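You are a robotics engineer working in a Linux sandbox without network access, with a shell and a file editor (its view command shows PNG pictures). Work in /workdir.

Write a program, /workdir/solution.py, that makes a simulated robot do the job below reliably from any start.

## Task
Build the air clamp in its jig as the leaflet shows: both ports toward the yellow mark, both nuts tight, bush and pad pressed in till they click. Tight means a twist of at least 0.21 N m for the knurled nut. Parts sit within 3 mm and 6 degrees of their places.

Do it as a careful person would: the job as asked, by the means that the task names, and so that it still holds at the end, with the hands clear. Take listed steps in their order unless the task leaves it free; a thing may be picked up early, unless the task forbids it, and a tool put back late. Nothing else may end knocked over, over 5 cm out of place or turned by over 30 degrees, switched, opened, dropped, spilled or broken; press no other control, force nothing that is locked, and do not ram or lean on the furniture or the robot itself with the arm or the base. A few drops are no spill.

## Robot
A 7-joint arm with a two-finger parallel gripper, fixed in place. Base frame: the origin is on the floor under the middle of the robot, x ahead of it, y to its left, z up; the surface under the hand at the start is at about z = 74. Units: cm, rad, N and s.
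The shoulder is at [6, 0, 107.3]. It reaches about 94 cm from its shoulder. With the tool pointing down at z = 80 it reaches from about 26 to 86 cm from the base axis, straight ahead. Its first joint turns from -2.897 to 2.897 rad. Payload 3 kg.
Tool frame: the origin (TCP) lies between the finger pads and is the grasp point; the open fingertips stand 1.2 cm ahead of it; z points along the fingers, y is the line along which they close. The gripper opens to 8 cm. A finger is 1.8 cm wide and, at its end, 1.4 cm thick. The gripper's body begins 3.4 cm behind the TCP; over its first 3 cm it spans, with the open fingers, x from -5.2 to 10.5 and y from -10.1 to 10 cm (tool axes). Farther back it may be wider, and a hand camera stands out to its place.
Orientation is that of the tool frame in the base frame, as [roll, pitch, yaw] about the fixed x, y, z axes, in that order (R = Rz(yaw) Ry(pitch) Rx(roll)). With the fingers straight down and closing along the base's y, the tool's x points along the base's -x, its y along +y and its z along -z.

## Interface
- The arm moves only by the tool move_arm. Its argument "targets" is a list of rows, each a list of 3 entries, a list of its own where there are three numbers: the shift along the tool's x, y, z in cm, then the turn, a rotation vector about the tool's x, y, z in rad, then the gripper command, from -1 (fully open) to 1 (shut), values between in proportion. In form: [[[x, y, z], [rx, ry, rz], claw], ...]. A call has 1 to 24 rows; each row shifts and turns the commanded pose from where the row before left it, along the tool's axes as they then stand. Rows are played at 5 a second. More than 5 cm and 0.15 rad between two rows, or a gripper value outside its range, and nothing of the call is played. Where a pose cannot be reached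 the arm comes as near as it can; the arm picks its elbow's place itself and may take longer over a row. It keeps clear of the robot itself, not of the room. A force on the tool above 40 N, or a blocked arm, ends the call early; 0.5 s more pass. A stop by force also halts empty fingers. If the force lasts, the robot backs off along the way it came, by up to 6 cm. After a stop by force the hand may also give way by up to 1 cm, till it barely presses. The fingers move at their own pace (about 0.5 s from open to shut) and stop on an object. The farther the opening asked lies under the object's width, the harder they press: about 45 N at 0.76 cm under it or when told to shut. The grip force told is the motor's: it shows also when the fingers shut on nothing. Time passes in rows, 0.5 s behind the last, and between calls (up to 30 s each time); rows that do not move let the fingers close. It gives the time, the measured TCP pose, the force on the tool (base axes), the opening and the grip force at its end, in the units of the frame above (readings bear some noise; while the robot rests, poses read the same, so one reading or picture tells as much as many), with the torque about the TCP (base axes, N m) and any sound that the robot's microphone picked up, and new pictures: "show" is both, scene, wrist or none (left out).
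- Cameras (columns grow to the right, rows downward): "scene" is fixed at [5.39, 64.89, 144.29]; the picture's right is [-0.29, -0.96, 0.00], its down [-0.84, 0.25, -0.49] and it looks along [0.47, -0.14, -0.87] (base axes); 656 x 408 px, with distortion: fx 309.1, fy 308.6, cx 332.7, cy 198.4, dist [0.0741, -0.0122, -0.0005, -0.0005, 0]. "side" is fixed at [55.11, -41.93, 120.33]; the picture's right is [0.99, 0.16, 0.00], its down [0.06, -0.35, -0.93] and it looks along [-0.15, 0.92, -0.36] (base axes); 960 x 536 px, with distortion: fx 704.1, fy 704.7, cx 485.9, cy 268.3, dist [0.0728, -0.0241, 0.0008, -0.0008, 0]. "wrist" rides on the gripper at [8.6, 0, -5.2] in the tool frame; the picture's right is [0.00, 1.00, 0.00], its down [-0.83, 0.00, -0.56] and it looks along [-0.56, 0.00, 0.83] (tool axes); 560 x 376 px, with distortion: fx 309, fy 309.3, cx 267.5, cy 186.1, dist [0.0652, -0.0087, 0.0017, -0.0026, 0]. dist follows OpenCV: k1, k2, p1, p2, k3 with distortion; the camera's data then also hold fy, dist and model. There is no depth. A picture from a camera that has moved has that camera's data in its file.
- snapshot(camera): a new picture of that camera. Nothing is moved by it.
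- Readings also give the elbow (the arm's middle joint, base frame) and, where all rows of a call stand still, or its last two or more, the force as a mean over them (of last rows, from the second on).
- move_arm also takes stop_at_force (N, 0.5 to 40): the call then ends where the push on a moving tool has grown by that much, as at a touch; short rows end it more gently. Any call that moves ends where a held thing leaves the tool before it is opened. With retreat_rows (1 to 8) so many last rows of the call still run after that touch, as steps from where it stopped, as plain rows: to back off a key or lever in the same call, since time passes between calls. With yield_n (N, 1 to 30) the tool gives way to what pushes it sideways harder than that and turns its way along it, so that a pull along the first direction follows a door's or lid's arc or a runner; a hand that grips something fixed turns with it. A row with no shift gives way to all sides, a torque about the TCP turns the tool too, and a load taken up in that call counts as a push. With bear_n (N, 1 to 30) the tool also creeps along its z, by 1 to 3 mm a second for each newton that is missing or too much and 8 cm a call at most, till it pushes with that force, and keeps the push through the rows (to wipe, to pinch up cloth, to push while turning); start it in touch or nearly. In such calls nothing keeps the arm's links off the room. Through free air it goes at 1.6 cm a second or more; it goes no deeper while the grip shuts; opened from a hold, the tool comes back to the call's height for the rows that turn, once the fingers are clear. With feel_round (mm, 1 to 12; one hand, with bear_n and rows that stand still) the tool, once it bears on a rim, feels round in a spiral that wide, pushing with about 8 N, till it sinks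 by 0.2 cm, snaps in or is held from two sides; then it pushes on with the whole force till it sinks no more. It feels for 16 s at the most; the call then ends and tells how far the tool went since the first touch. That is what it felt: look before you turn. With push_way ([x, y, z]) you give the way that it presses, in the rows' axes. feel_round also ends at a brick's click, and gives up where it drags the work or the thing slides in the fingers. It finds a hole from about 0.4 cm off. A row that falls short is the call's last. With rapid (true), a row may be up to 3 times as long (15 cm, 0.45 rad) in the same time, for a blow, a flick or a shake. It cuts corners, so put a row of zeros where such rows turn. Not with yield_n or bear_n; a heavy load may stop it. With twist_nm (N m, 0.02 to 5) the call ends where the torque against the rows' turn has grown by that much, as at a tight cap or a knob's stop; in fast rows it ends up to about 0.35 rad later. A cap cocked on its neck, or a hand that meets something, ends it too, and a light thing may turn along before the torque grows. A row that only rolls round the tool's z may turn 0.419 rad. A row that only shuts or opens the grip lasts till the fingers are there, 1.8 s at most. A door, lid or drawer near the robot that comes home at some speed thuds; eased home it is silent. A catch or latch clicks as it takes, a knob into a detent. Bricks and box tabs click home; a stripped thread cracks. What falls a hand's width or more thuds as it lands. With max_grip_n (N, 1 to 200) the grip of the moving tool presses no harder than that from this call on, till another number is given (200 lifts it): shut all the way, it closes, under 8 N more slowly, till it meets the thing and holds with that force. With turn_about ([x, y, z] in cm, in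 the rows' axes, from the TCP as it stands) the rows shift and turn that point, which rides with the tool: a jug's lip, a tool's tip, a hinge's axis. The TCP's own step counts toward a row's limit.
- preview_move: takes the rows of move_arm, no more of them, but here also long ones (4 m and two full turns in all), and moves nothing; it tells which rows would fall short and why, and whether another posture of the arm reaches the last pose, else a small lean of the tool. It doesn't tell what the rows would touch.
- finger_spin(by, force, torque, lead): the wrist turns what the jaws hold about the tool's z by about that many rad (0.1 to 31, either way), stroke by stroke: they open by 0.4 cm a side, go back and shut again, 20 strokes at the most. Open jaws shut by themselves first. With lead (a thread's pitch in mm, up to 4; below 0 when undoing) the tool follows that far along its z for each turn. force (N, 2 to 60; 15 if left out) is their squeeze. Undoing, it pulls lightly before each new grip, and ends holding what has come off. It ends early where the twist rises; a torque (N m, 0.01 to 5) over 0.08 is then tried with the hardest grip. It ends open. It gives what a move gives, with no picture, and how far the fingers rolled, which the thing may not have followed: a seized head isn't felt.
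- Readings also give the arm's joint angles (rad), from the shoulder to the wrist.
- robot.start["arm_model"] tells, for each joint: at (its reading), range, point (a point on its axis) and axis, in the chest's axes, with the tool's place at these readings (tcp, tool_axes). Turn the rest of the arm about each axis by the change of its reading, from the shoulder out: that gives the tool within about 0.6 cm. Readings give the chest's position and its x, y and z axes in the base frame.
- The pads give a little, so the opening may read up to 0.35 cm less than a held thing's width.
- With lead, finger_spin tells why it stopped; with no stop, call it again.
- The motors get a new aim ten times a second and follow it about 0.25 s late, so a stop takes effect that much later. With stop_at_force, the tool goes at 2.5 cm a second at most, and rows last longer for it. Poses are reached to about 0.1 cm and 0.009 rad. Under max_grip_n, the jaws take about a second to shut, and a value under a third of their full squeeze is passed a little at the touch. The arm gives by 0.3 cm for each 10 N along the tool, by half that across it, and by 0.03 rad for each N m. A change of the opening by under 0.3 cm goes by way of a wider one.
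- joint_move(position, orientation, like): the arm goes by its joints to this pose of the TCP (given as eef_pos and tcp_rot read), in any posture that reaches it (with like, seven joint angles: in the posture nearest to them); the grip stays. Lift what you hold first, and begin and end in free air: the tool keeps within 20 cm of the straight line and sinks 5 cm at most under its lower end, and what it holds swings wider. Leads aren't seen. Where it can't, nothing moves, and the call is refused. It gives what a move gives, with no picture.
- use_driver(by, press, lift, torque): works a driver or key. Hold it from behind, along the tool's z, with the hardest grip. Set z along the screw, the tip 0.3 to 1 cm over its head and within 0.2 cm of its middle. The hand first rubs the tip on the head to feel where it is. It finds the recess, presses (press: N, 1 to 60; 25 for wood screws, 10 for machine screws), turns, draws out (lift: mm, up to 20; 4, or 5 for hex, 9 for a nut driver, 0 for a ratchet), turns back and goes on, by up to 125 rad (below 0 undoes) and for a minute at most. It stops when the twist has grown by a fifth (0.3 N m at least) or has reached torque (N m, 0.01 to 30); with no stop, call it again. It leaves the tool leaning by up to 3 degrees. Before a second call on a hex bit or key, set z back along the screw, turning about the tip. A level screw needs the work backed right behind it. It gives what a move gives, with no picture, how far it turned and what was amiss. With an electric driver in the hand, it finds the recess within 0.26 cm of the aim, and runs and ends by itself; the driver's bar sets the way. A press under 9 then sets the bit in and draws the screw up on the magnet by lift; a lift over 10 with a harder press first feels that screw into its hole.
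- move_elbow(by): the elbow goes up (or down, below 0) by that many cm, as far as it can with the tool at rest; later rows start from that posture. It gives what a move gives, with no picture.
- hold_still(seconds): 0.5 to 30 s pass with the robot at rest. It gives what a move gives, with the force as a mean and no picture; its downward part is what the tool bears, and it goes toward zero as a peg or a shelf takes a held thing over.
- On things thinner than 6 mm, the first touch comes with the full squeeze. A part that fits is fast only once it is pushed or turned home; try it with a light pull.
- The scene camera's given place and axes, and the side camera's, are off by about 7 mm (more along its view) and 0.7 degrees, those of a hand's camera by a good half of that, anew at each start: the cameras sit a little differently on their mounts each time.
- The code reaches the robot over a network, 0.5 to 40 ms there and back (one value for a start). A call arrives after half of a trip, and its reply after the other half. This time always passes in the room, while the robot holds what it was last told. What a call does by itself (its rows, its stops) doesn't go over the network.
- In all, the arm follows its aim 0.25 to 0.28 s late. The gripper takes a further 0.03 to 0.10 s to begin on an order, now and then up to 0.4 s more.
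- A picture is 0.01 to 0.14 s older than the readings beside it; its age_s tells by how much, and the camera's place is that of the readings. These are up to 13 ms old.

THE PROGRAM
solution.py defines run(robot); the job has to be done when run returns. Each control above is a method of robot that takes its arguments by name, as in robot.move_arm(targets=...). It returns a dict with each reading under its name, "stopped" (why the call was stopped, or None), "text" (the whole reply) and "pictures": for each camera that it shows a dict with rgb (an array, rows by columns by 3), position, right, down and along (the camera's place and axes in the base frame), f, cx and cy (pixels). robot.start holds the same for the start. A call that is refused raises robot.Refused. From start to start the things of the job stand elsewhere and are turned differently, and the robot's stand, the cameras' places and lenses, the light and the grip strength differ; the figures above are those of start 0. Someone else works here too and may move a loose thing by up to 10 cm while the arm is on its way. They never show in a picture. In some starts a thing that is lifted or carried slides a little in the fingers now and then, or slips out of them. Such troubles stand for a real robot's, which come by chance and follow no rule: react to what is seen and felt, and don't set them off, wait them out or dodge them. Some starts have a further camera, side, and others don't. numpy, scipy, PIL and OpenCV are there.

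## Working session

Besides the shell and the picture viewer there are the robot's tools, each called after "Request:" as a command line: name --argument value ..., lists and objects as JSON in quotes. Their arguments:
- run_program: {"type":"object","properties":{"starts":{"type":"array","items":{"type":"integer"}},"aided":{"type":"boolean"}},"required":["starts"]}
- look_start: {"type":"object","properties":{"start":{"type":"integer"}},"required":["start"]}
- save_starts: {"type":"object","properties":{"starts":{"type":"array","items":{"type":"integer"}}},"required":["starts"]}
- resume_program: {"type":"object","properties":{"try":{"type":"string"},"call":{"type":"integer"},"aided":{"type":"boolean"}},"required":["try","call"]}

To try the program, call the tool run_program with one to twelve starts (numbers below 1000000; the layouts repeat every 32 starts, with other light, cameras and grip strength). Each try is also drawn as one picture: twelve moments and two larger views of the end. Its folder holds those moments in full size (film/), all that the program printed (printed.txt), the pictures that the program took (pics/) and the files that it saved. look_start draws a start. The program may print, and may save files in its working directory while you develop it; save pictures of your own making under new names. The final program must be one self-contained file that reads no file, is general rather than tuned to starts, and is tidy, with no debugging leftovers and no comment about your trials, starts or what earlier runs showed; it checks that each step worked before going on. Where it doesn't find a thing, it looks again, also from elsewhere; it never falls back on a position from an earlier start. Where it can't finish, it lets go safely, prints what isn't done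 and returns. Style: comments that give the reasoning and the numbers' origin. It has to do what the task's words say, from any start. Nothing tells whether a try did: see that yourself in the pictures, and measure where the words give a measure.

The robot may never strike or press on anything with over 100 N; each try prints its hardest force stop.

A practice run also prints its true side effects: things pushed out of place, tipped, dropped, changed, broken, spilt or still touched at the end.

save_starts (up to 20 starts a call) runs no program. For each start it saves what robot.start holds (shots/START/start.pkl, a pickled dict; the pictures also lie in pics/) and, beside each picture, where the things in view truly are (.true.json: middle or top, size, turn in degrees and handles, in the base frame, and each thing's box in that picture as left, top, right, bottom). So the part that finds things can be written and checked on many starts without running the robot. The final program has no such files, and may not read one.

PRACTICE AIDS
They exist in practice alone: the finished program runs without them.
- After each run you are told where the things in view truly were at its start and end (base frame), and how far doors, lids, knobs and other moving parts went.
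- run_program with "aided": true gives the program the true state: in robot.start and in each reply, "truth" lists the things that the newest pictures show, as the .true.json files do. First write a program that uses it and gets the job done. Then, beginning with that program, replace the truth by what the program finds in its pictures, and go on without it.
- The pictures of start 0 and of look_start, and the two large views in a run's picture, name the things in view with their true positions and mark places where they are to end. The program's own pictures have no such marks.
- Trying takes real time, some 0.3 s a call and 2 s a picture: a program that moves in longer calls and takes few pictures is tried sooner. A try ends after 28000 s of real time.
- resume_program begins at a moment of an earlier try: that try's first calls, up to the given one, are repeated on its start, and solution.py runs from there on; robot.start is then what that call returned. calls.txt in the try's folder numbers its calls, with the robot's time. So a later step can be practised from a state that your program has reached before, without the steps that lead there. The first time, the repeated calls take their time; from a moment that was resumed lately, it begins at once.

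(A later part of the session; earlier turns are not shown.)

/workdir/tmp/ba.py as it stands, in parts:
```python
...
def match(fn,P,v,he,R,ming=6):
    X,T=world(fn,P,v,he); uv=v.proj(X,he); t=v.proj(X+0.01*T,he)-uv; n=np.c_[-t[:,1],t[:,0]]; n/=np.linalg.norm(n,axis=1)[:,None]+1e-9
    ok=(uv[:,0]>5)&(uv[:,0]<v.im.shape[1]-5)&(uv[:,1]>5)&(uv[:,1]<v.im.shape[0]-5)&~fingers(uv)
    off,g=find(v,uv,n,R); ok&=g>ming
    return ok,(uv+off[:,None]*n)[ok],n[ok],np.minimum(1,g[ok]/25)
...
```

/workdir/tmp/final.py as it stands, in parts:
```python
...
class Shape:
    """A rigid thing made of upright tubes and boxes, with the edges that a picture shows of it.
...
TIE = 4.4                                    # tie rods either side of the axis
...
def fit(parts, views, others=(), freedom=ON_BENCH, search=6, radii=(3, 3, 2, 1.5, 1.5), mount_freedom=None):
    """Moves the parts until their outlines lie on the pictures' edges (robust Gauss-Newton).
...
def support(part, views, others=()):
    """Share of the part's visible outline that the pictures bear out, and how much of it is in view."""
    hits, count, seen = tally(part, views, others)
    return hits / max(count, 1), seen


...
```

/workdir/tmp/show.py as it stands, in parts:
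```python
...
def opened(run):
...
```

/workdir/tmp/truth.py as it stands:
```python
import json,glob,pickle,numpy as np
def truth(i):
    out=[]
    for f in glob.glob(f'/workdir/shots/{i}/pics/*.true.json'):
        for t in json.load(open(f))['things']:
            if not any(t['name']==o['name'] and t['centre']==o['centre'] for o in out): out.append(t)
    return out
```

```bash
cd /workdir; cat tmp/show.py; cat tmp/common.py; ls runs/036_start91/pics | head -40; sed -n 200,400p runs/036_start91/log.txt | cut -c1-170 | grep -n "^[<>!]\|fit" | head -120
```

```text
"""show.py RUNDIR zoom v1 v2 ... : overlays of the fits made in these views"""
from common import *
g=load('a','b','c'); globals().update(g)
def opened(run):
    D=pickle.load(open(glob.glob(f'/workdir/runs/{run}*/log.pkl')[0],'rb'))
    mount=Mount.__new__(Mount); mount.pose=Pose(*D['mount'])
    def mk(k,h,p,R):
        q=Part(k,Pose(p,R)); q.held=h; return q
    def get(n):
        e=D['views'][n]; parts=[mk(*x) for x in e['parts']]; fits={}
        for x in e['fits']: fits[x[0],x[1]]=mk(*x)
        fits=list(fits.values())
        held=[f for f in fits if f.held] or [p for p in parts if p.held]
        v=View(e['reading'],mount,held[0] if held else None); v.n=n
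        others=[p for p in parts if not any(f.kind==p.kind and f.held==p.held and np.linalg.norm(f.pose.p-p.pose.p)<2 for f in fits)]+fits
        return v,fits,others
    return D,get
if __name__=='__main__':
    D,get=opened(sys.argv[1]); ims=[]; size=int(sys.argv[2])
    for n in sys.argv[3:]:
        full=n.endswith('f'); n=int(n.rstrip('f')); v,fits,others=get(n)
        if full or not fits: im=overlay(g,v,others,others,zoom=size/376,box=(0,0,560,376))
        else:
            px=np.vstack([Match(f,v,others,2).pixels if Match(f,v,others,2).count else np.array([[280,188]]) for f in fits[:1]])
            c=(px.min(0)+px.max(0))/2; r=min(187,max(30,(px.max(0)-px.min(0)).max()/2+22)); c=np.clip(c,r,(560-r,376-r))
            im=overlay(g,v,fits,others,zoom=size/(2*r),box=tuple(np.r_[c-r,c+r].astype(int)))
        cv2.putText(im,str(n),(4,18),0,0.6,(255,255,0),2); ims.append(im)
    montage(ims,max(1,1700//max(i.shape[1] for i in ims)),'/workdir/tmp/o.png')
import sys, pickle, glob, json, time
sys.path.insert(0,'/workdir/tmp')
import numpy as np, cv2
np.set_printoptions(precision=2, suppress=True, linewidth=200)
def load(*mods):
    g={}
    src=''.join(open(f).read() for m in mods for f in sorted(glob.glob(f'/workdir/src/{m}_*.py')))
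    open('/workdir/tmp/_cat.py','w').write(src)
    exec(compile(src,'/workdir/tmp/_cat.py','exec'),g)
    return g
def montage(ims, cols, path, scale=1.0):
    ims=[cv2.resize(i,None,fx=scale,fy=scale,interpolation=cv2.INTER_AREA if scale<1 else cv2.INTER_CUBIC) if scale!=1 else i for i in ims]
    h=max(i.shape[0] for i in ims); w=max(i.shape[1] for i in ims)
    rows=(len(ims)+cols-1)//cols
    out=np.zeros((rows*h,cols*w,3),np.uint8)
    for k,i in enumerate(ims):
        out[k//cols*h:k//cols*h+i.shape[0],k%cols*w:k%cols*w+i.shape[1]]=i
    cv2.imwrite(path,out[...,::-1])
from truth import truth
NAMES={'rear end block':'rear block','front end block':'front block','buffer ring':'ring','cylinder barrel':'barrel','piston rod':'piston','stroke spacer':'spacer','flat washer':'washer','rod bush':'bush','pressure pad':'pad','knurled nut':'nut'}
def true_parts(i):
    out=[]
    for t in truth(i%32):
        k=NAMES.get(t['name'])
        if not k: continue
        c=np.array(t['centre'],float); yaw=np.radians(t['yaw'])
        if 'block' in k: c[:2]-=0.85*np.array([np.cos(yaw-np.pi/2),np.sin(yaw-np.pi/2)])
        c[2]=t['foot_top_z'][0]
        out.append((k,c,yaw))
    return out
def overlay(g, view, parts, others=(), zoom=3, box=None, radius=2.0, pad=12):
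    im=np.clip(view.image*170,0,255).astype(np.uint8)
    ms=[g['Match'](p,view,others,radius) for p in parts]; ms=[m for m in ms if m.count]
    if box is None:
        if not ms: return np.zeros((10,10,3),np.uint8)
        px=np.vstack([m.pixels for m in ms]); box=(*np.maximum(px.min(0)-pad,0).astype(int),*(px.max(0)+pad).astype(int))
    x0,y0,x1,y1=box
    im=cv2.resize(im[y0:y1,x0:x1],None,fx=zoom,fy=zoom,interpolation=cv2.INTER_CUBIC)
    for m in ms:
        for p,f,o in zip(m.pixels,m.found,m.offset):
            c=(0,255,0) if f and abs(o)<1 else (255,0,255) if f else (255,0,0)
            q=((p-(x0,y0)+0.5)*zoom-0.5)
            cv2.circle(im,tuple(int(round(x)) for x in q),1,c,-1)
    return im
def survey(g,s):
    n0,jp,jy,log=pickle.load(open(f'/workdir/runs/007_start{s}/log.pkl','rb'))
    mp,mR,ps=pickle.load(open(f'/workdir/tmp/found{s}.pkl','rb'))
    mount=g['Mount'](log[0]); mount.pose=g['Pose'](mp,mR)
    views=[g['View'](r,mount) for r in log]
    parts=[g['Part'](k,g['standing'](*p,y)) for k,p,y in ps]
    return views,parts
def state(g,run,name):
    D=pickle.load(open(glob.glob(f'/workdir/runs/{run}*/log.pkl')[0],'rb'))
    s=[x for x in D['states'] if x[0]==name][0][2]
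    Part,Pose,Room=g['Part'],g['Pose'],g['Room']
    class R: start=D['views'][0]['reading']
    j=g['Assembly'](R)
    j.parts=[]
    for k,p,Rm,extra in s['parts']:
        j.parts.append(Part(k,Pose(p,Rm))); vars(j.parts[-1]).update(extra)
    j.jig=j.parts[0]; j.built={k:j.parts[i] for k,i in s['built'].items()}; j.wanted=s['wanted']; j.bench_z=s['bench_z']; j.arm.mount.pose=Pose(*s['mount'])
    j.room=Room.__new__(Room); j.room.z=s['room'][0]; j.room.borders=[Pose(*b) for b in s['room'][1]]; j.room.spheres=s['room'][2]
    return j
000_scene.json
000_scene.png
000_side.json
000_side.png
000_wrist.json
000_wrist.png
002_wrist.json
002_wrist.png
003_wrist.json
003_wrist.png
005_wrist.json
005_wrist.png
006_wrist.json
006_wrist.png
008_wrist.json
008_wrist.png
009_wrist.json
009_wrist.png
011_wrist.json
011_wrist.png
012_wrist.json
012_wrist.png
013_wrist.json
013_wrist.png
015_wrist.json
015_wrist.png
016_wrist.json
016_wrist.png
018_wrist.json
018_wrist.png
019_wrist.json
019_wrist.png
024_wrist.json
024_wrist.png
025_wrist.json
025_wrist.png
028_wrist.json
028_wrist.png
032_wrist.json
032_wrist.png
1:> line_up 75.99 jig 
3:      fit v35/1 rear block (0.08 0.11 75.97 | yaw -0.4 tilt -0.0 -0.7) d[-0.04  0.05  0.16] sup 0.51/0.84 hand [ 0.38  4.3  11.78]
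4:      fit v35/1 rear block (0.03 0.14 76.11 | yaw -0.2 tilt 0.3 -0.1) d[-0.02 -0.    0.02] sup 0.48/0.83 hand [ 0.4   4.25 11.64]
6:< line_up held (-0.02 0.04 76.12 | yaw -0.2 tilt 0.3 -0.1) 
7:> lower 74.59 6.00 
9:< lower held (-0.10 0.08 76.06 | yaw -0.2 tilt 0.4 -0.1) True
11:> line_up 78.69 jig 
13:      fit v36/1 rear block (-0.02 0.12 78.62 | yaw -0.1 tilt 0.6 -0.8) d[-0.1   0.02  0.07] sup 0.51/0.84 hand [ 0.31  4.27 11.71]
14:      fit v36/1 rear block (-0.05 0.11 78.68 | yaw -0.1 tilt 0.4 -0.1) d[-0.11 -0.01  0.01] sup 0.49/0.83 hand [ 0.29  4.24 11.65]
16:< line_up held (-0.05 0.00 78.66 | yaw -0.1 tilt 0.4 -0.1) 
17:> lower 74.59 7.00 
19:< lower held (0.05 -0.02 76.04 | yaw -0.1 tilt 0.4 -0.1) True
21:> line_up 78.69 jig 
23:      fit v37/1 rear block (-0.03 -0.03 78.61 | yaw -0.0 tilt 0.7 -0.4) d[-0.12 -0.01  0.08] sup 0.53/0.85 hand [ 0.18  4.23 11.73]
24:      fit v37/1 rear block (-0.04 -0.02 78.67 | yaw -0.3 tilt 0.4 0.1) d[-0.11 -0.02  0.01] sup 0.49/0.83 hand [ 0.18  4.22 11.66]
29:< line_up held (0.08 -0.01 78.64 | yaw -0.3 tilt 0.4 0.1) 
30:> lower 74.59 8.00 
32:< lower held (0.08 0.08 76.07 | yaw -0.3 tilt 0.4 0.1) True
34:> line_up 78.69 jig 
36:      fit v38/1 rear block (0.12 -0.00 78.43 | yaw 0.3 tilt 0.3 -0.1) d[-0.13  0.03  0.15] sup 0.50/0.85 hand [ 0.05  4.25 11.81]
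37:      fit v38/1 rear block (0.10 0.06 78.56 | yaw -0.2 tilt 0.3 -0.0) d[-0.07  0.01  0.02] sup 0.48/0.84 hand [ 0.11  4.24 11.68]
39:< line_up held (-0.03 0.04 78.54 | yaw -0.2 tilt 0.3 -0.0) 
40:> lower 74.59 9.00 
42:< lower held (-0.09 0.07 76.07 | yaw -0.1 tilt 0.3 -0.0) True
44:> line_up 78.69 jig 
46:      fit v39/1 rear block (-0.05 -0.17 78.53 | yaw 0.4 tilt 0.2 -0.5) d[-0.06  0.01  0.06] sup 0.50/0.86 hand [ 0.06  4.25 11.74]
47:      fit v39/1 rear block (-0.07 -0.21 78.58 | yaw -0.1 tilt 0.3 0.2) d[-0.1  -0.01  0.01] sup 0.53/0.85 hand [ 0.02  4.22 11.69]
49:< line_up held (-0.10 -0.08 78.56 | yaw -0.1 tilt 0.3 0.2) 
50:> lower 74.59 9.00 
52:< lower held (-0.13 -0.08 76.07 | yaw -0.1 tilt 0.3 0.2) True
54:> line_up 78.69 jig 
56:      fit v40/1 rear block (-0.04 0.04 78.53 | yaw 0.2 tilt 0.3 -0.8) d[ 0.04 -0.04  0.12] sup 0.48/0.85 hand [ 0.06  4.19 11.81]
57:      fit v40/1 rear block (-0.07 0.11 78.62 | yaw -0.5 tilt 0.4 -0.7) d[ 0.11 -0.06  0.02] sup 0.47/0.85 hand [ 0.13  4.17 11.72]
59:< line_up held (0.05 0.01 78.63 | yaw -0.5 tilt 0.4 -0.7) 
60:> lower 74.59 9.00 
62:< lower held (-0.01 0.10 76.05 | yaw -0.3 tilt 0.5 -0.5) True
64:> line_up 78.69 jig 
66:      fit v41/1 rear block (-0.15 0.02 78.55 | yaw -0.1 tilt -0.5 0.2) d[-0.12  0.09  0.1 ] sup 0.50/0.85 hand [ 0.01  4.26 11.82]
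67:      fit v41/1 rear block (-0.23 0.09 78.66 | yaw -0.1 tilt -0.0 -0.3) d[-0.04  0.02 -0.01] sup 0.46/0.85 hand [ 0.09  4.18 11.71]
72:< line_up held (-0.12 0.06 78.65 | yaw -0.1 tilt -0.0 -0.3) 
73:> lower 74.59 9.00 
75:< lower held (-0.14 -0.01 76.09 | yaw -0.1 tilt 0.1 -0.3) True
77:> line_up 78.69 jig 
79:      fit v42/1 rear block (-0.08 -0.12 78.58 | yaw 0.4 tilt -0.0 -0.2) d[-0.06  0.01  0.09] sup 0.46/0.86 hand [ 0.02  4.19 11.8 ]
80:      fit v42/1 rear block (-0.10 -0.05 78.66 | yaw -0.1 tilt 0.1 -0.4) d[ 0.01 -0.01  0.01] sup 0.48/0.86 hand [ 0.1   4.18 11.71]
83:< line_up held (0.05 -0.08 78.67 | yaw -0.1 tilt 0.1 -0.4) 
84:> lower 74.59 9.00 
86:< lower held (0.00 -0.11 76.05 | yaw -0.1 tilt 0.2 -0.4) True
88:> line_up 78.69 jig 
90:      fit v43/1 rear block (-0.12 0.13 78.59 | yaw 0.1 tilt -0.1 -0.3) d[-0.07  0.03  0.08] sup 0.50/0.85 hand [ 0.03  4.21 11.79]
91:      fit v43/1 rear block (-0.16 0.18 78.66 | yaw -0.2 tilt 0.0 -0.4) d[-0.01  0.   -0.  ] sup 0.49/0.85 hand [ 0.09  4.18 11.71]
94:< line_up held (0.03 0.08 78.65 | yaw -0.2 tilt -0.3 -0.1) 
95:> lower 74.59 9.00 
97:< lower held (-0.05 0.05 76.10 | yaw -0.1 tilt -0.2 -0.1) True
99:> line_up 78.69 jig 
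101:      fit v44/1 rear block (-0.30 -0.25 78.67 | yaw -0.0 tilt -0.2 -0.2) d[-0.03  0.07  0.04] sup 0.48/0.86 hand [ 0.05  4.24 11.75]
102:      fit v44/1 rear block (-0.34 -0.22 78.72 | yaw -0.1 tilt -0.1 -0.3) d[-0.    0.03 -0.01] sup 0.48/0.85 hand [ 0.08  4.21 11.7 ]
107:< line_up held (-0.12 -0.08 78.69 | yaw -0.1 tilt -0.1 -0.3) 
108:> lower 74.59 9.00 
110:< lower held (-0.21 -0.19 76.05 | yaw -0.2 tilt 0.0 -0.3) True
112:> recover 
113:> empty_hand 
115:> set_down 
120:      fit v45/1 rear block (24.80 -13.56 76.00 | yaw 149.5 tilt -0.7 1.2) d[0.12 0.06 0.16] sup 0.49/0.84 hand [ 0.21  4.27 11.87]
121:      fit v45/1 rear block (24.80 -13.69 76.16 | yaw 149.4 tilt -0.8 2.2) d[ 0.24 -0.01 -0.  ] sup 0.49/0.85 hand [ 0.32  4.19 11.7 ]
122:> lower 73.81 4.00 
124:< lower held (24.74 -13.69 74.25 | yaw 149.5 tilt -0.7 2.0) True
125:> let_go 0.50 
128:> search 
135:> make_room rear block 0.25 
136:< make_room  
137:> pick rear block 
141:      fit v49/1 rear block (24.98 -13.45 74.21 | yaw 150.4 tilt -1.1 1.7) d[ 0.33 -0.01  0.  ] sup 0.41/1.00 
143:      fit v50/2 rear block (24.99 -13.43 74.21 | yaw 150.3 tilt -1.1 1.7) d[0.02 0.02 0.  ] sup 0.38/0.88 
147:!! pick the rear block slipped out
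148:> recover 
149:> empty_hand 
151:> search 
159:> make_room rear block 0.25 
160:< make_room  
161:> pick rear block 
166:      fit v55/1 rear block (24.33 -13.12 73.99 | yaw 142.0 tilt 0.0 0.0) d[-0.02 -0.03  0.  ] sup 0.77/1.00 
168:      fit v56/2 rear block (24.33 -13.11 73.99 | yaw 142.0 tilt 0.0 0.0) d[0.01 0.   0.  ] sup 0.80/0.88 
172:      fit v57/1 rear block (24.30 -13.05 76.92 | yaw 141.8 tilt 0.4 -0.3) d[-0.01  0.05  0.06] sup 0.77/0.83 hand [ 0.03  4.4  11.58]
173:      fit v57/1 rear block (24.31 -13.02 76.95 | yaw 141.8 tilt 0.4 -0.4) d[0.   0.04 0.02] sup 0.77/0.83 hand [ 0.05  4.39 11.54]
174:< pick held (24.31 -13.02 76.95 | yaw 141.8 tilt 0.4 -0.4) 
175:> line_up 78.69 jig 
179:      fit v58/1 rear block (0.05 0.09 78.70 | yaw 0.7 tilt 0.0 -0.1) d[ 0.06 -0.01  0.03] sup 0.87/0.83 hand [ 0.11  4.38 11.58]
180:      fit v58/1 rear block (0.06 0.07 78.72 | yaw 0.6 tilt -0.1 -0.0) d[ 0.07 -0.01  0.01] sup 0.87/0.83 hand [ 0.12  4.38 11.55]
181:< line_up held (0.06 0.07 78.72 | yaw 0.6 tilt -0.1 -0.0) 
182:> line_up 75.99 jig 
184:      fit v59/1 rear block (-0.06 -0.02 76.00 | yaw 0.2 tilt 0.1 0.0) d[-0.01 -0.    0.  ] sup 0.85/0.83 hand [ 0.1   4.38 11.55]
185:      fit v59/1 rear block (-0.06 -0.03 76.00 | yaw 0.2 tilt 0.1 0.0) d[-0.01 -0.    0.  ] sup 0.85/0.83 hand [ 0.11  4.37 11.55]
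191:< line_up held (0.06 0.01 76.10 | yaw 0.2 tilt 0.1 0.0) 
192:> lower 74.59 6.00 
194:< lower held (-0.01 0.05 75.05 | yaw 0.2 tilt 0.1 -0.1) True
195:> let_go 0.30 
198:> confirm rear block 
199:      fit v60/1 rear block (0.01 0.01 74.99 | yaw 0.1 tilt 0.0 0.0) d[ 0.01  0.01 -0.  ] sup 0.79/0.93 
200:> attempt first ring @197
201:> make_room ring 0.25 
```

```bash
cd /workdir/tmp; python3 show.py 036_start91 376 15f 16f 17f 26f 31f 33f
```

```text
(no output)
```

View /workdir/tmp/o.png

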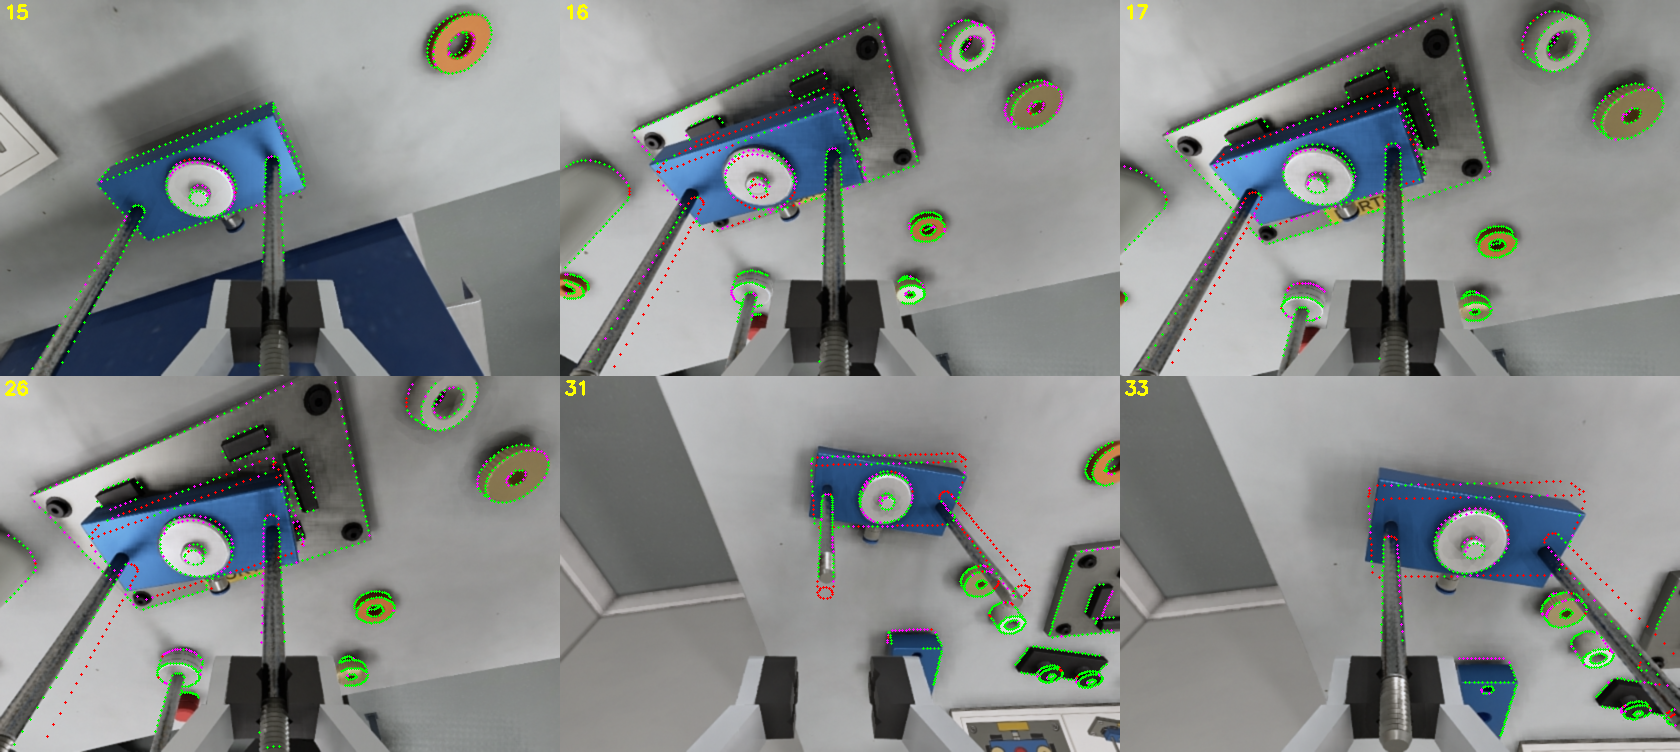

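```bash
cd /workdir; python3 - <<'P'
import re,glob,collections,numpy as np
H=collections.defaultdict(list); B=collections.defaultdict(list); low=[]
for f in sorted(glob.glob('runs/0[23]*/log.txt')):
    ctx=None; last={}
    for l in open(f):
        if l.startswith('> '): ctx=l.split()[1]
        m=re.match(r'\s+fit v(\d+)/(\d+) ([a-z ]+) \(.*sup ([\d.]+)/([\d.]+)( hand)?',l)
        if m:
            k=m.group(3); s=float(m.group(4))
            if m.group(6): last[int(m.group(1)),k,'H']=max(s,last.get((int(m.group(1)),k,'H'),0))
            elif ctx=='pick': last[int(m.group(1)),k,'B']=s
    for (v,k,t),s in last.items():
        (H if t=='H' else B)[k].append(s)
        if s<(0.6 if 'block' in k else 0.4): low.append((f.split('/')[1],v,k,t,s))
for n,D in (('held',H),('bench',B)):
    for k,v in D.items(): print(n,k,len(v),np.percentile(v,[0,1,5,25,50,95]).round(2))
import itertools
for r,g in itertools.groupby(low,key=lambda x:(x[0],x[2],x[3])): g=list(g); print(r,[(x[1],x[4]) for x in g][:8])
P
```

```text
held barrel 105 [0.77 0.8  0.82 0.88 0.91 0.95]
held piston 111 [0.58 0.62 0.76 0.86 0.9  0.95]
held rear block 236 [0.43 0.47 0.5  0.8  0.83 0.87]
held ring 291 [0.72 0.75 0.8  0.9  0.93 1.  ]
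held spacer 101 [0.69 0.75 0.79 0.84 0.89 0.98]
held front block 116 [0.54 0.72 0.78 0.83 0.86 0.93]
held bush 86 [0.82 0.82 0.84 0.87 0.89 0.94]
held washer 229 [0.73 0.75 0.8  0.87 0.93 1.  ]
held nut 181 [0.45 0.7  0.78 0.82 0.86 0.94]
held pad 77 [0.72 0.78 0.84 0.89 0.93 0.98]
bench barrel 86 [0.07 0.41 0.57 0.68 0.78 0.92]
bench piston 88 [0.46 0.59 0.72 0.81 0.84 0.89]
bench rear block 150 [0.38 0.42 0.73 0.77 0.8  0.87]
bench ring 251 [0.07 0.3  0.82 0.9  0.93 0.99]
bench spacer 85 [0.   0.   0.4  0.87 0.9  0.96]
bench front block 64 [0.43 0.52 0.66 0.84 0.92 0.98]
bench bush 64 [0.1  0.54 0.81 0.85 0.88 0.93]
bench holder 158 [0.74 0.76 0.92 0.97 1.   1.  ]
bench nut 124 [0.08 0.47 0.78 0.82 0.86 0.94]
bench pad 54 [0.64 0.65 0.68 0.75 0.8  0.97]
bench washer 34 [0.51 0.6  0.8  0.88 0.92 0.98]
('022_start47', 'spacer', 'B') [(49, 0.06)]
('022_start53', 'ring', 'B') [(57, 0.07)]
('026_start64', 'front block', 'H') [(56, 0.54)]
('026_start68', 'bush', 'B') [(62, 0.1)]
('026_start69', 'spacer', 'B') [(46, 0.23)]
('026_start70', 'ring', 'B') [(53, 0.1)]
('026_start70', 'front block', 'B') [(68, 0.57)]
('026_start72', 'spacer', 'B') [(41, 0.0)]
('029_start40', 'ring', 'B') [(59, 0.2)]
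('030_start60', 'rear block', 'H') [(17, 0.5)]
('031_start67', 'nut', 'B') [(99, 0.08)]
('034_start82', 'rear block', 'H') [(19, 0.57)]
('034_start85', 'spacer', 'B') [(49, 0.0)]
('036_start89', 'front block', 'B') [(57, 0.43)]
('036_start91', 'rear block', 'H') [(16, 0.57), (19, 0.59), (20, 0.57), (21, 0.5), (22, 0.49), (23, 0.45), (24, 0.46), (25, 0.48)]
('036_start91', 'rear block', 'B') [(31, 0.44), (32, 0.45)]
('036_start91', 'rear block', 'H') [(33, 0.43), (34, 0.52), (35, 0.51), (36, 0.51), (37, 0.53), (38, 0.5), (39, 0.53), (40, 0.48)]
('036_start91', 'rear block', 'B') [(49, 0.41), (50, 0.38)]
('036_start92', 'barrel', 'B') [(26, 0.07)]
```

```bash
cd /workdir; grep -n -B4 -A12 "fit v17/1 rear" runs/030_start60/log.txt | cut -c1-170 | head -30; echo; grep -n -B3 -A10 "fit v19/1 rear" runs/034_start82/log.txt | cut -c1-170 | head -24; echo; grep -n -B3 -A12 "fit v57/1 front" runs/036_start89/log.txt | cut -c1-170| head -22; echo;  grep -n -B3 -A12 "fit v56/1 front" runs/026_start64/log.txt | cut -c1-170| head -22; echo; grep -n -B3 -A8 "fit v68/. front" runs/026_start70/log.txt | cut -c1-170| head -22
```

```text
36-> line_up 75.69 
37-   #24 t68 move_arm 6  -> -20.65 4.99 100.51  F[ 0.  0. -4.]  op 0.76  aim[-0.07 -0.09 -0.18]
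38-   #25 t72 move_arm 20  -> -4.42 0.08 100.58  F[-0. -0. -4.]  op 0.76  aim[ 0.03 -0.03 -0.25]
39-   #26 t75 move_arm 10 {'show': 'wrist'} -> -4.43 0.10 90.62  F[-0.  0. -4.]  op 0.76  aim[ 0.04 -0.06 -0.29]
40:      fit v17/1 rear block (-0.04 0.47 78.96 | yaw 1.2 tilt 0.0 -2.2) d[-0.38  0.01  0.02] sup 0.49/0.82 hand [-0.33 -4.34 11.68]
41:      fit v17/1 rear block (-0.06 0.31 78.97 | yaw 0.7 tilt 0.1 -0.5) d[-0.23  0.02  0.01] sup 0.50/0.82 hand [-0.18 -4.32 11.67]
42-   drop at rear block (-0.04 -0.00 76.20 | yaw -0.3 tilt -0.1 -0.1) op 0.03
43-   #27 t80 move_arm 12 {'stop_at_force': 6.0, 'show': 'wrist'} -> -4.45 -0.05 87.84  F[ 0.  1. -1.]  op 0.03  
44-   #28 t81 move_arm 3 {'show': 'wrist'} -> -4.45 -0.05 87.84  F[-0.  1.  0.]  op 0.03  aim[0. 0. 0.]
45-!! line_up the rear block slipped out
46-> let_go 0.30 
47-   #29 t82 move_arm 2  -> -4.45 -0.05 87.83  F[-0. -1. -0.]  op 1.41  aim[0.   0.   0.01]
48-   #30 t86 move_arm 17 {'stop_at_force': 10.0, 'show': 'wrist'} -> -4.37 0.02 92.75  F[-0.  0.  0.]  op 1.41  aim[-0.08 -0.08  0.09]
49-> confirm rear block 
50-      fit v19/1 rear block (-0.00 0.09 75.00 | yaw -0.7 tilt 0.0 0.0) d[0.06 0.07 0.01] sup 0.38/0.93 
51-   #31 t88 move_arm 3  -> -4.50 0.14 96.41  F[ 0. -0.  0.]  op 1.41  aim[ 0.06 -0.2   0.03]
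52-   #32 t90 move_arm 9  -> -1.89 2.04 96.42  F[-1.  1.  0.]  op 1.41  aim[ 0.08 -0.07  0.02]
53-   #33 t91 move_arm 4 {'show': 'wrist'} -> -1.87 2.04 96.43  F[-1. -0. -1.]  op 1.41  aim[ 0.06 -0.07  0.01]

50-   #29 t101 move_arm 2  -> 4.40 -0.12 90.14  F[ 0. -0. -4.]  op 0.72  aim[-0.06 -0.03 -0.06]
51-   #30 t103 move_arm 9  -> -17.68 11.02 90.14  F[-0.  0. -3.]  op 0.72  aim[ 0.07 -0.14 -0.06]
52-   #31 t105 move_arm 5 {'show': 'wrist'} -> -17.63 11.04 87.79  F[ 0. -1. -4.]  op 0.72  aim[ 0.02 -0.16 -0.13]
53:      fit v19/1 rear block (-21.44 10.30 75.67 | yaw 9.4 tilt -0.2 -1.1) d[ 0.23 -0.45  0.5 ] sup 0.57/0.90 hand [ 0.13  3.9  12.11]
54:      fit v19/1 rear block (-21.96 10.60 76.18 | yaw 9.0 tilt -0.1 -0.8) d[-0.15  0.   -0.01] sup 0.38/0.85 hand [-0.26  4.36 11.6 ]
55-> lower 73.65 4.00 
56-   #32 t106 move_arm 13 {'stop_at_force': 4.0} -> -17.60 10.90 87.20  F[-0.  1. -4.]  op 0.72 stopped in row 4: the force on the tool changed by as much as was asked; 
57-< lower held (-21.41 10.16 75.08 | yaw 9.4 tilt -0.2 -1.1) True
58-> let_go 0.50 
59-   #33 t107 move_arm 2  -> -17.59 10.92 87.19  F[-1.  0.  0.]  op 1.75  aim[-0.04  0.06  0.01]
60-   #34 t111 move_arm 17 {'stop_at_force': 10.0, 'show': 'wrist'} -> -17.67 10.95 92.15  F[-0. -1.  0.]  op 1.75  aim[0.04 0.04 0.05]
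61-> search 
62-   #35 t113 move_arm 5  -> -17.75 11.04 103.88  F[ 0. -0. -0.]  op 1.75  aim[ 0.13 -0.06  0.13]
63-   #36 t117 move_arm 16 {'show': 'wrist'} -> 12.78 -10.17 103.91  F[-0.  0.  0.]  op 1.75  aim[0.13 0.16 0.1 ]
64-   #37 t119 move_arm 7 {'show': 'wrist'} -> 1.19 -11.75 104.15  F[-1.  0. -1.]  op 1.75  aim[-0.09  0.04 -0.14]


302-   #141 t346 move_arm 24  -> 0.70 1.16 96.22  F[ 0. -0. -3.]  op 4.99  aim[-0.13  0.05 -0.08]
303-   #142 t348 move_arm 7  -> -3.16 0.01 96.06  F[-0.  1. -2.]  op 4.99  aim[-0.04  0.05  0.08]
304-   #143 t350 move_arm 4 {'show': 'wrist'} -> -3.15 0.01 96.06  F[-1.  1. -3.]  op 4.99  aim[-0.05  0.05  0.08]
305:      fit v56/1 front block (-0.07 -0.04 93.64 | yaw -0.1 tilt 2.2 0.8) d[-0.08  0.02  0.3 ] sup 0.54/0.68 hand [2.7  0.04 2.84]
306:      fit v56/1 front block (-0.01 0.05 93.95 | yaw -0.3 tilt 0.3 -0.0) d[ 0.02 -0.08  0.  ] sup 0.27/0.64 hand [ 2.8  -0.05  2.55]
307-      fit v56/1 rear block (-0.07 0.04 75.02 | yaw 0.0 tilt 0.0 0.0) d[0. 0. 0.] sup 0.00/0.00 
308-   #144 t352 move_arm 11 {'stop_at_force': 6.0, 'show': 'wrist'} -> -3.24 0.13 93.74  F[ 0. -0. -3.]  op 4.99  aim[-0.01 -0.08 -0.1 ]
309-      fit v57/1 front block (-0.34 0.16 91.32 | yaw -0.0 tilt 4.5 -1.5) d[-0.28 -0.04  0.07] sup 0.84/0.66 hand [2.41 0.   2.91]
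310-      fit v57/1 front block (-0.09 0.11 91.44 | yaw -0.0 tilt 0.1 0.0) d[-0.02  0.01 -0.  ] sup 0.57/0.66 hand [2.67 0.05 2.84]
311-      fit v57/2 rear block (-0.07 0.04 75.02 | yaw 0.0 tilt 0.0 0.0) d[0. 0. 0.] sup 0.00/0.00 
312-   #145 t354 move_arm 3  -> -3.00 0.10 93.77  F[-1.  1. -3.]  op 4.99  aim[-0.06 -0.14 -0.13]
313-   #146 t355 move_arm 3  -> -3.02 -0.05 93.70  F[ 0.  0. -3.]  op 4.99  aim[-0.02 -0.05 -0.06]
314-   #147 t356 move_arm 3  -> -3.03 0.06 93.72  F[ 1. -0. -3.]  op 4.99  aim[ 0.02 -0.12 -0.08]
315-   #148 t357 move_arm 3  -> -2.91 0.06 93.71  F[ 0. -1. -3.]  op 4.99  aim[-0.06 -0.16 -0.07]
316-   #149 t358 move_arm 3  -> -2.91 -0.05 93.73  F[-0. -0. -3.]  op 4.99  aim[-0.1  -0.08 -0.09]
317-< line_up held (-0.01 -0.03 91.31 | yaw -0.0 tilt 4.5 -1.5) 
318-> lower 84.02 6.00 

346-   #164 t410 move_arm 10 {'show': 'wrist'} -> 30.03 14.72 83.24  F[-0. -1.  0.]  op 6.12  aim[ 0.04  0.02 -0.02]
347-      fit v67/1 front block (31.97 17.37 74.01 | yaw -126.0 tilt 0.0 0.0) d[0.11 0.02 0.  ] sup 0.90/1.00 
348-   #165 t415 move_arm 21 {'stop_at_force': 6.0, 'show': 'wrist'} -> 30.20 14.84 76.23  F[-0. -0. -0.]  op 6.12  aim[-0.07 -0.01 -0.01]
349:      fit v68/2 front block (31.98 17.37 74.01 | yaw -126.0 tilt 0.0 0.0) d[0.01 0.   0.  ] sup 0.57/0.74 
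350-   #166 t416 move_arm 3  -> 30.16 14.83 76.23  F[ 0. -0. -0.]  op 4.95  aim[-0.03  0.01 -0.01]
351-   #167 t418 move_arm 7 {'show': 'wrist'} -> 30.15 14.80 79.17  F[ 0.  0. -3.]  op 4.95  aim[-0.01  0.03  0.05]
352-      fit v69/1 front block (31.95 17.33 77.02 | yaw -125.8 tilt 0.3 0.0) d[-0.01  0.01 -0.08] sup 0.86/0.63 hand [-2.34  0.02  2.97]
353-      fit v69/1 front block (32.13 17.55 76.96 | yaw -126.0 tilt -0.2 -0.2) d[-0.27 -0.01  0.06] sup 0.72/0.63 hand [-2.59  0.    3.1 ]
354-< pick held (32.13 17.55 76.96 | yaw -126.0 tilt -0.2 -0.2) 
355-> line_up 91.06 
356-   #168 t421 move_arm 8  -> 30.11 14.78 96.23  F[-0.  1. -3.]  op 4.95  aim[0.02 0.05 0.05]
357-   #169 t426 move_arm 22  -> 3.46 0.01 96.33  F[-1.  0. -2.]  op 4.95  aim[-0.03  0.02 -0.05]
```

```bash
cd /workdir/tmp; python3 show.py 036_start89 376 57f 58f 59f; cp o.png o1.png; python3 show.py 026_start64 376 55f 56f 57f; python3 - <<'P'
import cv2,numpy as np
cv2.imwrite('o.png',np.vstack([cv2.imread('o1.png'),cv2.imread('o.png')]))
P
```

```text
(no output)
```

View /workdir/tmp/o.png

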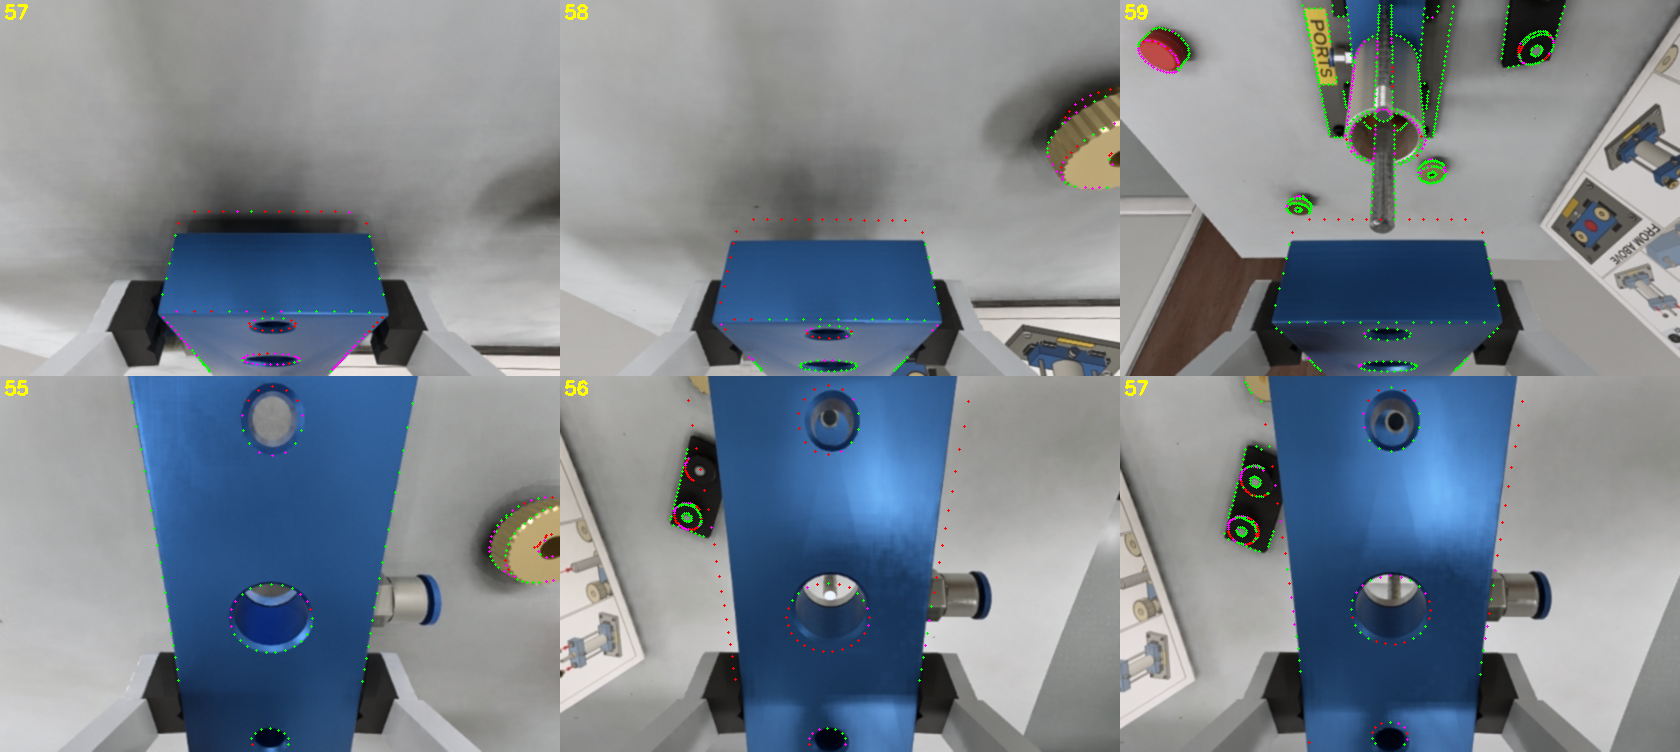

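```bash
cd /workdir/tmp; grep -n "fit v5[5-9]/. front" ../runs/036_start89/log.txt | cut -c1-170; grep -n "fit v6[0-2]/. front" ../runs/036_start89/log.txt | cut -c1-170; python3 show.py 036_start89 500 56 60 61; python3 -c "
from truth import truth
for t in truth(25):
    if 'block' in t['name']: print(t)
"
```

```text
317:      fit v56/1 front block (22.38 11.34 74.00 | yaw 85.4 tilt 0.0 0.0) d[ 0.02 -0.01  0.  ] sup 0.89/1.00 
319:      fit v57/2 front block (22.39 11.37 74.00 | yaw 85.5 tilt 0.0 0.0) d[0.02 0.02 0.  ] sup 0.43/0.74 
323:      fit v58/1 front block (22.21 11.25 77.01 | yaw 85.6 tilt 0.2 0.3) d[-0.03  0.04 -0.06] sup 0.84/0.61 hand [-2.37 -0.01  2.89]
324:      fit v58/1 front block (22.20 11.40 76.98 | yaw 85.3 tilt 0.2 -0.4) d[-0.16  0.07  0.01] sup 0.66/0.60 hand [-2.5   0.02  2.97]
330:      fit v59/1 front block (-0.09 0.27 93.97 | yaw 0.2 tilt 0.1 0.3) d[ 0.01 -0.    0.  ] sup 0.87/0.61 hand [-2.37 -0.01  2.9 ]
331:      fit v59/1 front block (-0.09 0.28 93.97 | yaw 0.2 tilt 0.1 0.2) d[ 0.01  0.   -0.  ] sup 0.87/0.61 hand [-2.36 -0.    2.89]
336:      fit v60/1 front block (0.16 -0.12 91.29 | yaw 0.3 tilt 0.0 0.2) d[-0.01  0.01  0.01] sup 0.86/0.61 hand [-2.37  0.01  2.9 ]
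337:      fit v60/1 front block (0.15 -0.12 91.29 | yaw 0.3 tilt 0.1 0.2) d[ 0.    0.01 -0.  ] sup 0.87/0.61 hand [-2.36  0.01  2.89]
347:      fit v61/1 front block (0.16 -0.10 87.89 | yaw -0.2 tilt 0.1 0.4) d[-0.01 -0.02  0.01] sup 0.83/0.57 hand [-2.37 -0.02  2.9 ]
348:      fit v61/1 front block (0.15 -0.08 87.90 | yaw -0.0 tilt 0.1 0.2) d[0. 0. 0.] sup 0.85/0.57 hand [-2.36  0.01  2.89]
359:      fit v62/1 front block (0.00 0.02 84.43 | yaw -0.2 tilt 0.0 0.0) d[ 0.   -0.03  0.02] sup 0.93/0.79 
{'name': 'rear end block', 'centre': [48.3, 53.3, 80.6], 'size': [11.0, 6.7, 13.2], 'yaw': 140.0, 'tilt': 0, 'foot_top_z': [74.0, 87.2]}
{'name': 'front end block', 'centre': [88.4, 26.6, 75.3], 'size': [11.0, 6.7, 2.6], 'yaw': 41.0, 'tilt': 0, 'foot_top_z': [74.0, 76.6], 'box': [449, 293, 492, 340]}
```

View /workdir/tmp/o.png

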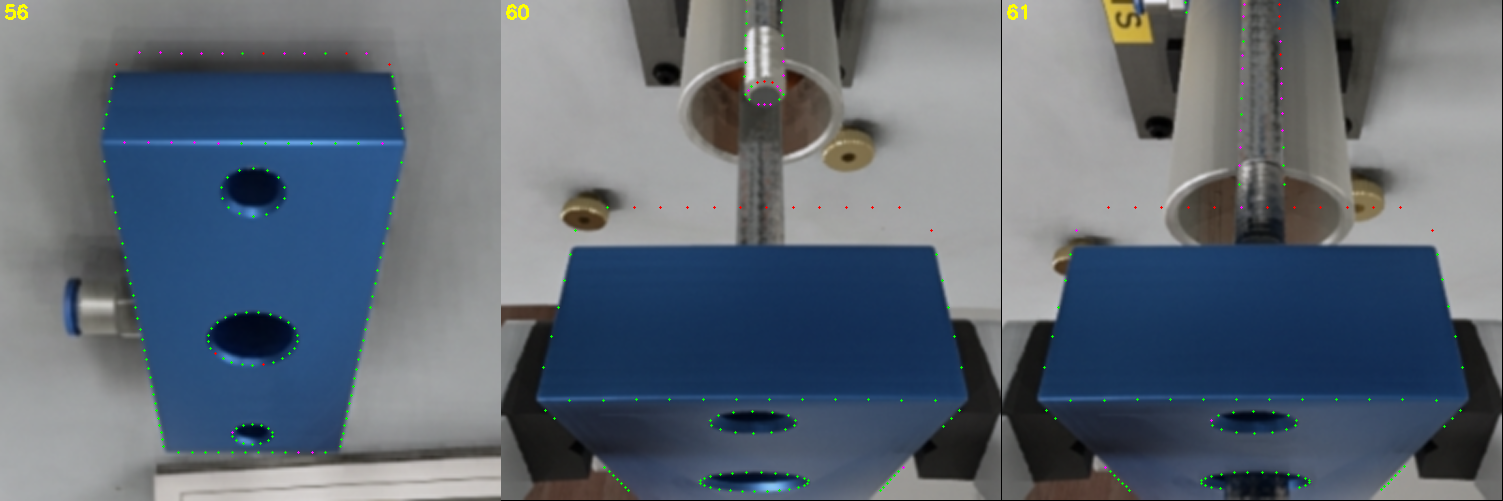

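```bash
cd /workdir; cp -r src tmp/src_e50; cd tmp; cat ed.py; cat > t60.py <<'P'
from show import *
import re
def shape(z0): return Shape(boxes=[(-5.48, 5.48, -2.48, 2.48, z0, 2.58)], blank_boxes=[(-0.7, 0.7, -4.2, -2.5, 0.8, 2.3)],
   tubes=[(0,0,0,1.95,0,z0,0.12)] if z0 else [], bores=[(0, 0, 2.58, 1.01), (TIE, 0, 2.58, 0.56), (-TIE, 0, 2.58, 0.56)])
Z=(0,0.5,0.55,0.6,0.65,0.7); res={}
for s in range(86,94):
    D,get=opened(f'036_start{s}')
    for n,e in enumerate(D['views']):
        if not any(x[0]=='front block' for x in e['fits']) or n<14: continue
        v,fits,others=get(n)
        for f in fits:
            if f.kind!='front block': continue
            p0=f.pose; row=[]
            for z in Z:
                f.shape=shape(z); f.pose=p0
                fit([f],[v],others,(0.3,0.3,0.3,0.1,0.1,0.02) if f.held else (1,1,0,0,0,0.2),search=8)
                row.append(support(f,[v],others)[0])
            res.setdefault((f.held,f.held and f.pose.p[0]>0),[]).append(row)
for k,r in res.items(): r=np.array(r); print(k,len(r),'mean',r.mean(0),'min',r.min(0))
P
python3 t60.py
```

```text
def sub(f,a,b):
    f='/workdir/src/'+f; s=open(f).read(); assert s.count(a)==1,(f,a,s.count(a)); open(f,'w').write(s.replace(a,b))
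def between(f,a,b,new):
    f='/workdir/src/'+f; s=open(f).read(); assert s.count(a)==1,(f,a,s.count(a)); i=s.index(a); j=s.index(b,i) if b else len(s); open(f,'w').write(s[:i]+new+s[j:])
(False, False) 28 mean [0.91 0.91 0.93 0.93 0.92 0.9 ] min [0.73 0.73 0.72 0.66 0.68 0.65]
(True, np.False_) 14 mean [0.82 0.85 0.88 0.99 0.95 0.8 ] min [0.71 0.76 0.8  0.94 0.88 0.63]
(True, np.True_) 22 mean [0.88 0.88 0.88 0.88 0.88 0.88] min [0.75 0.75 0.75 0.75 0.75 0.75]
```

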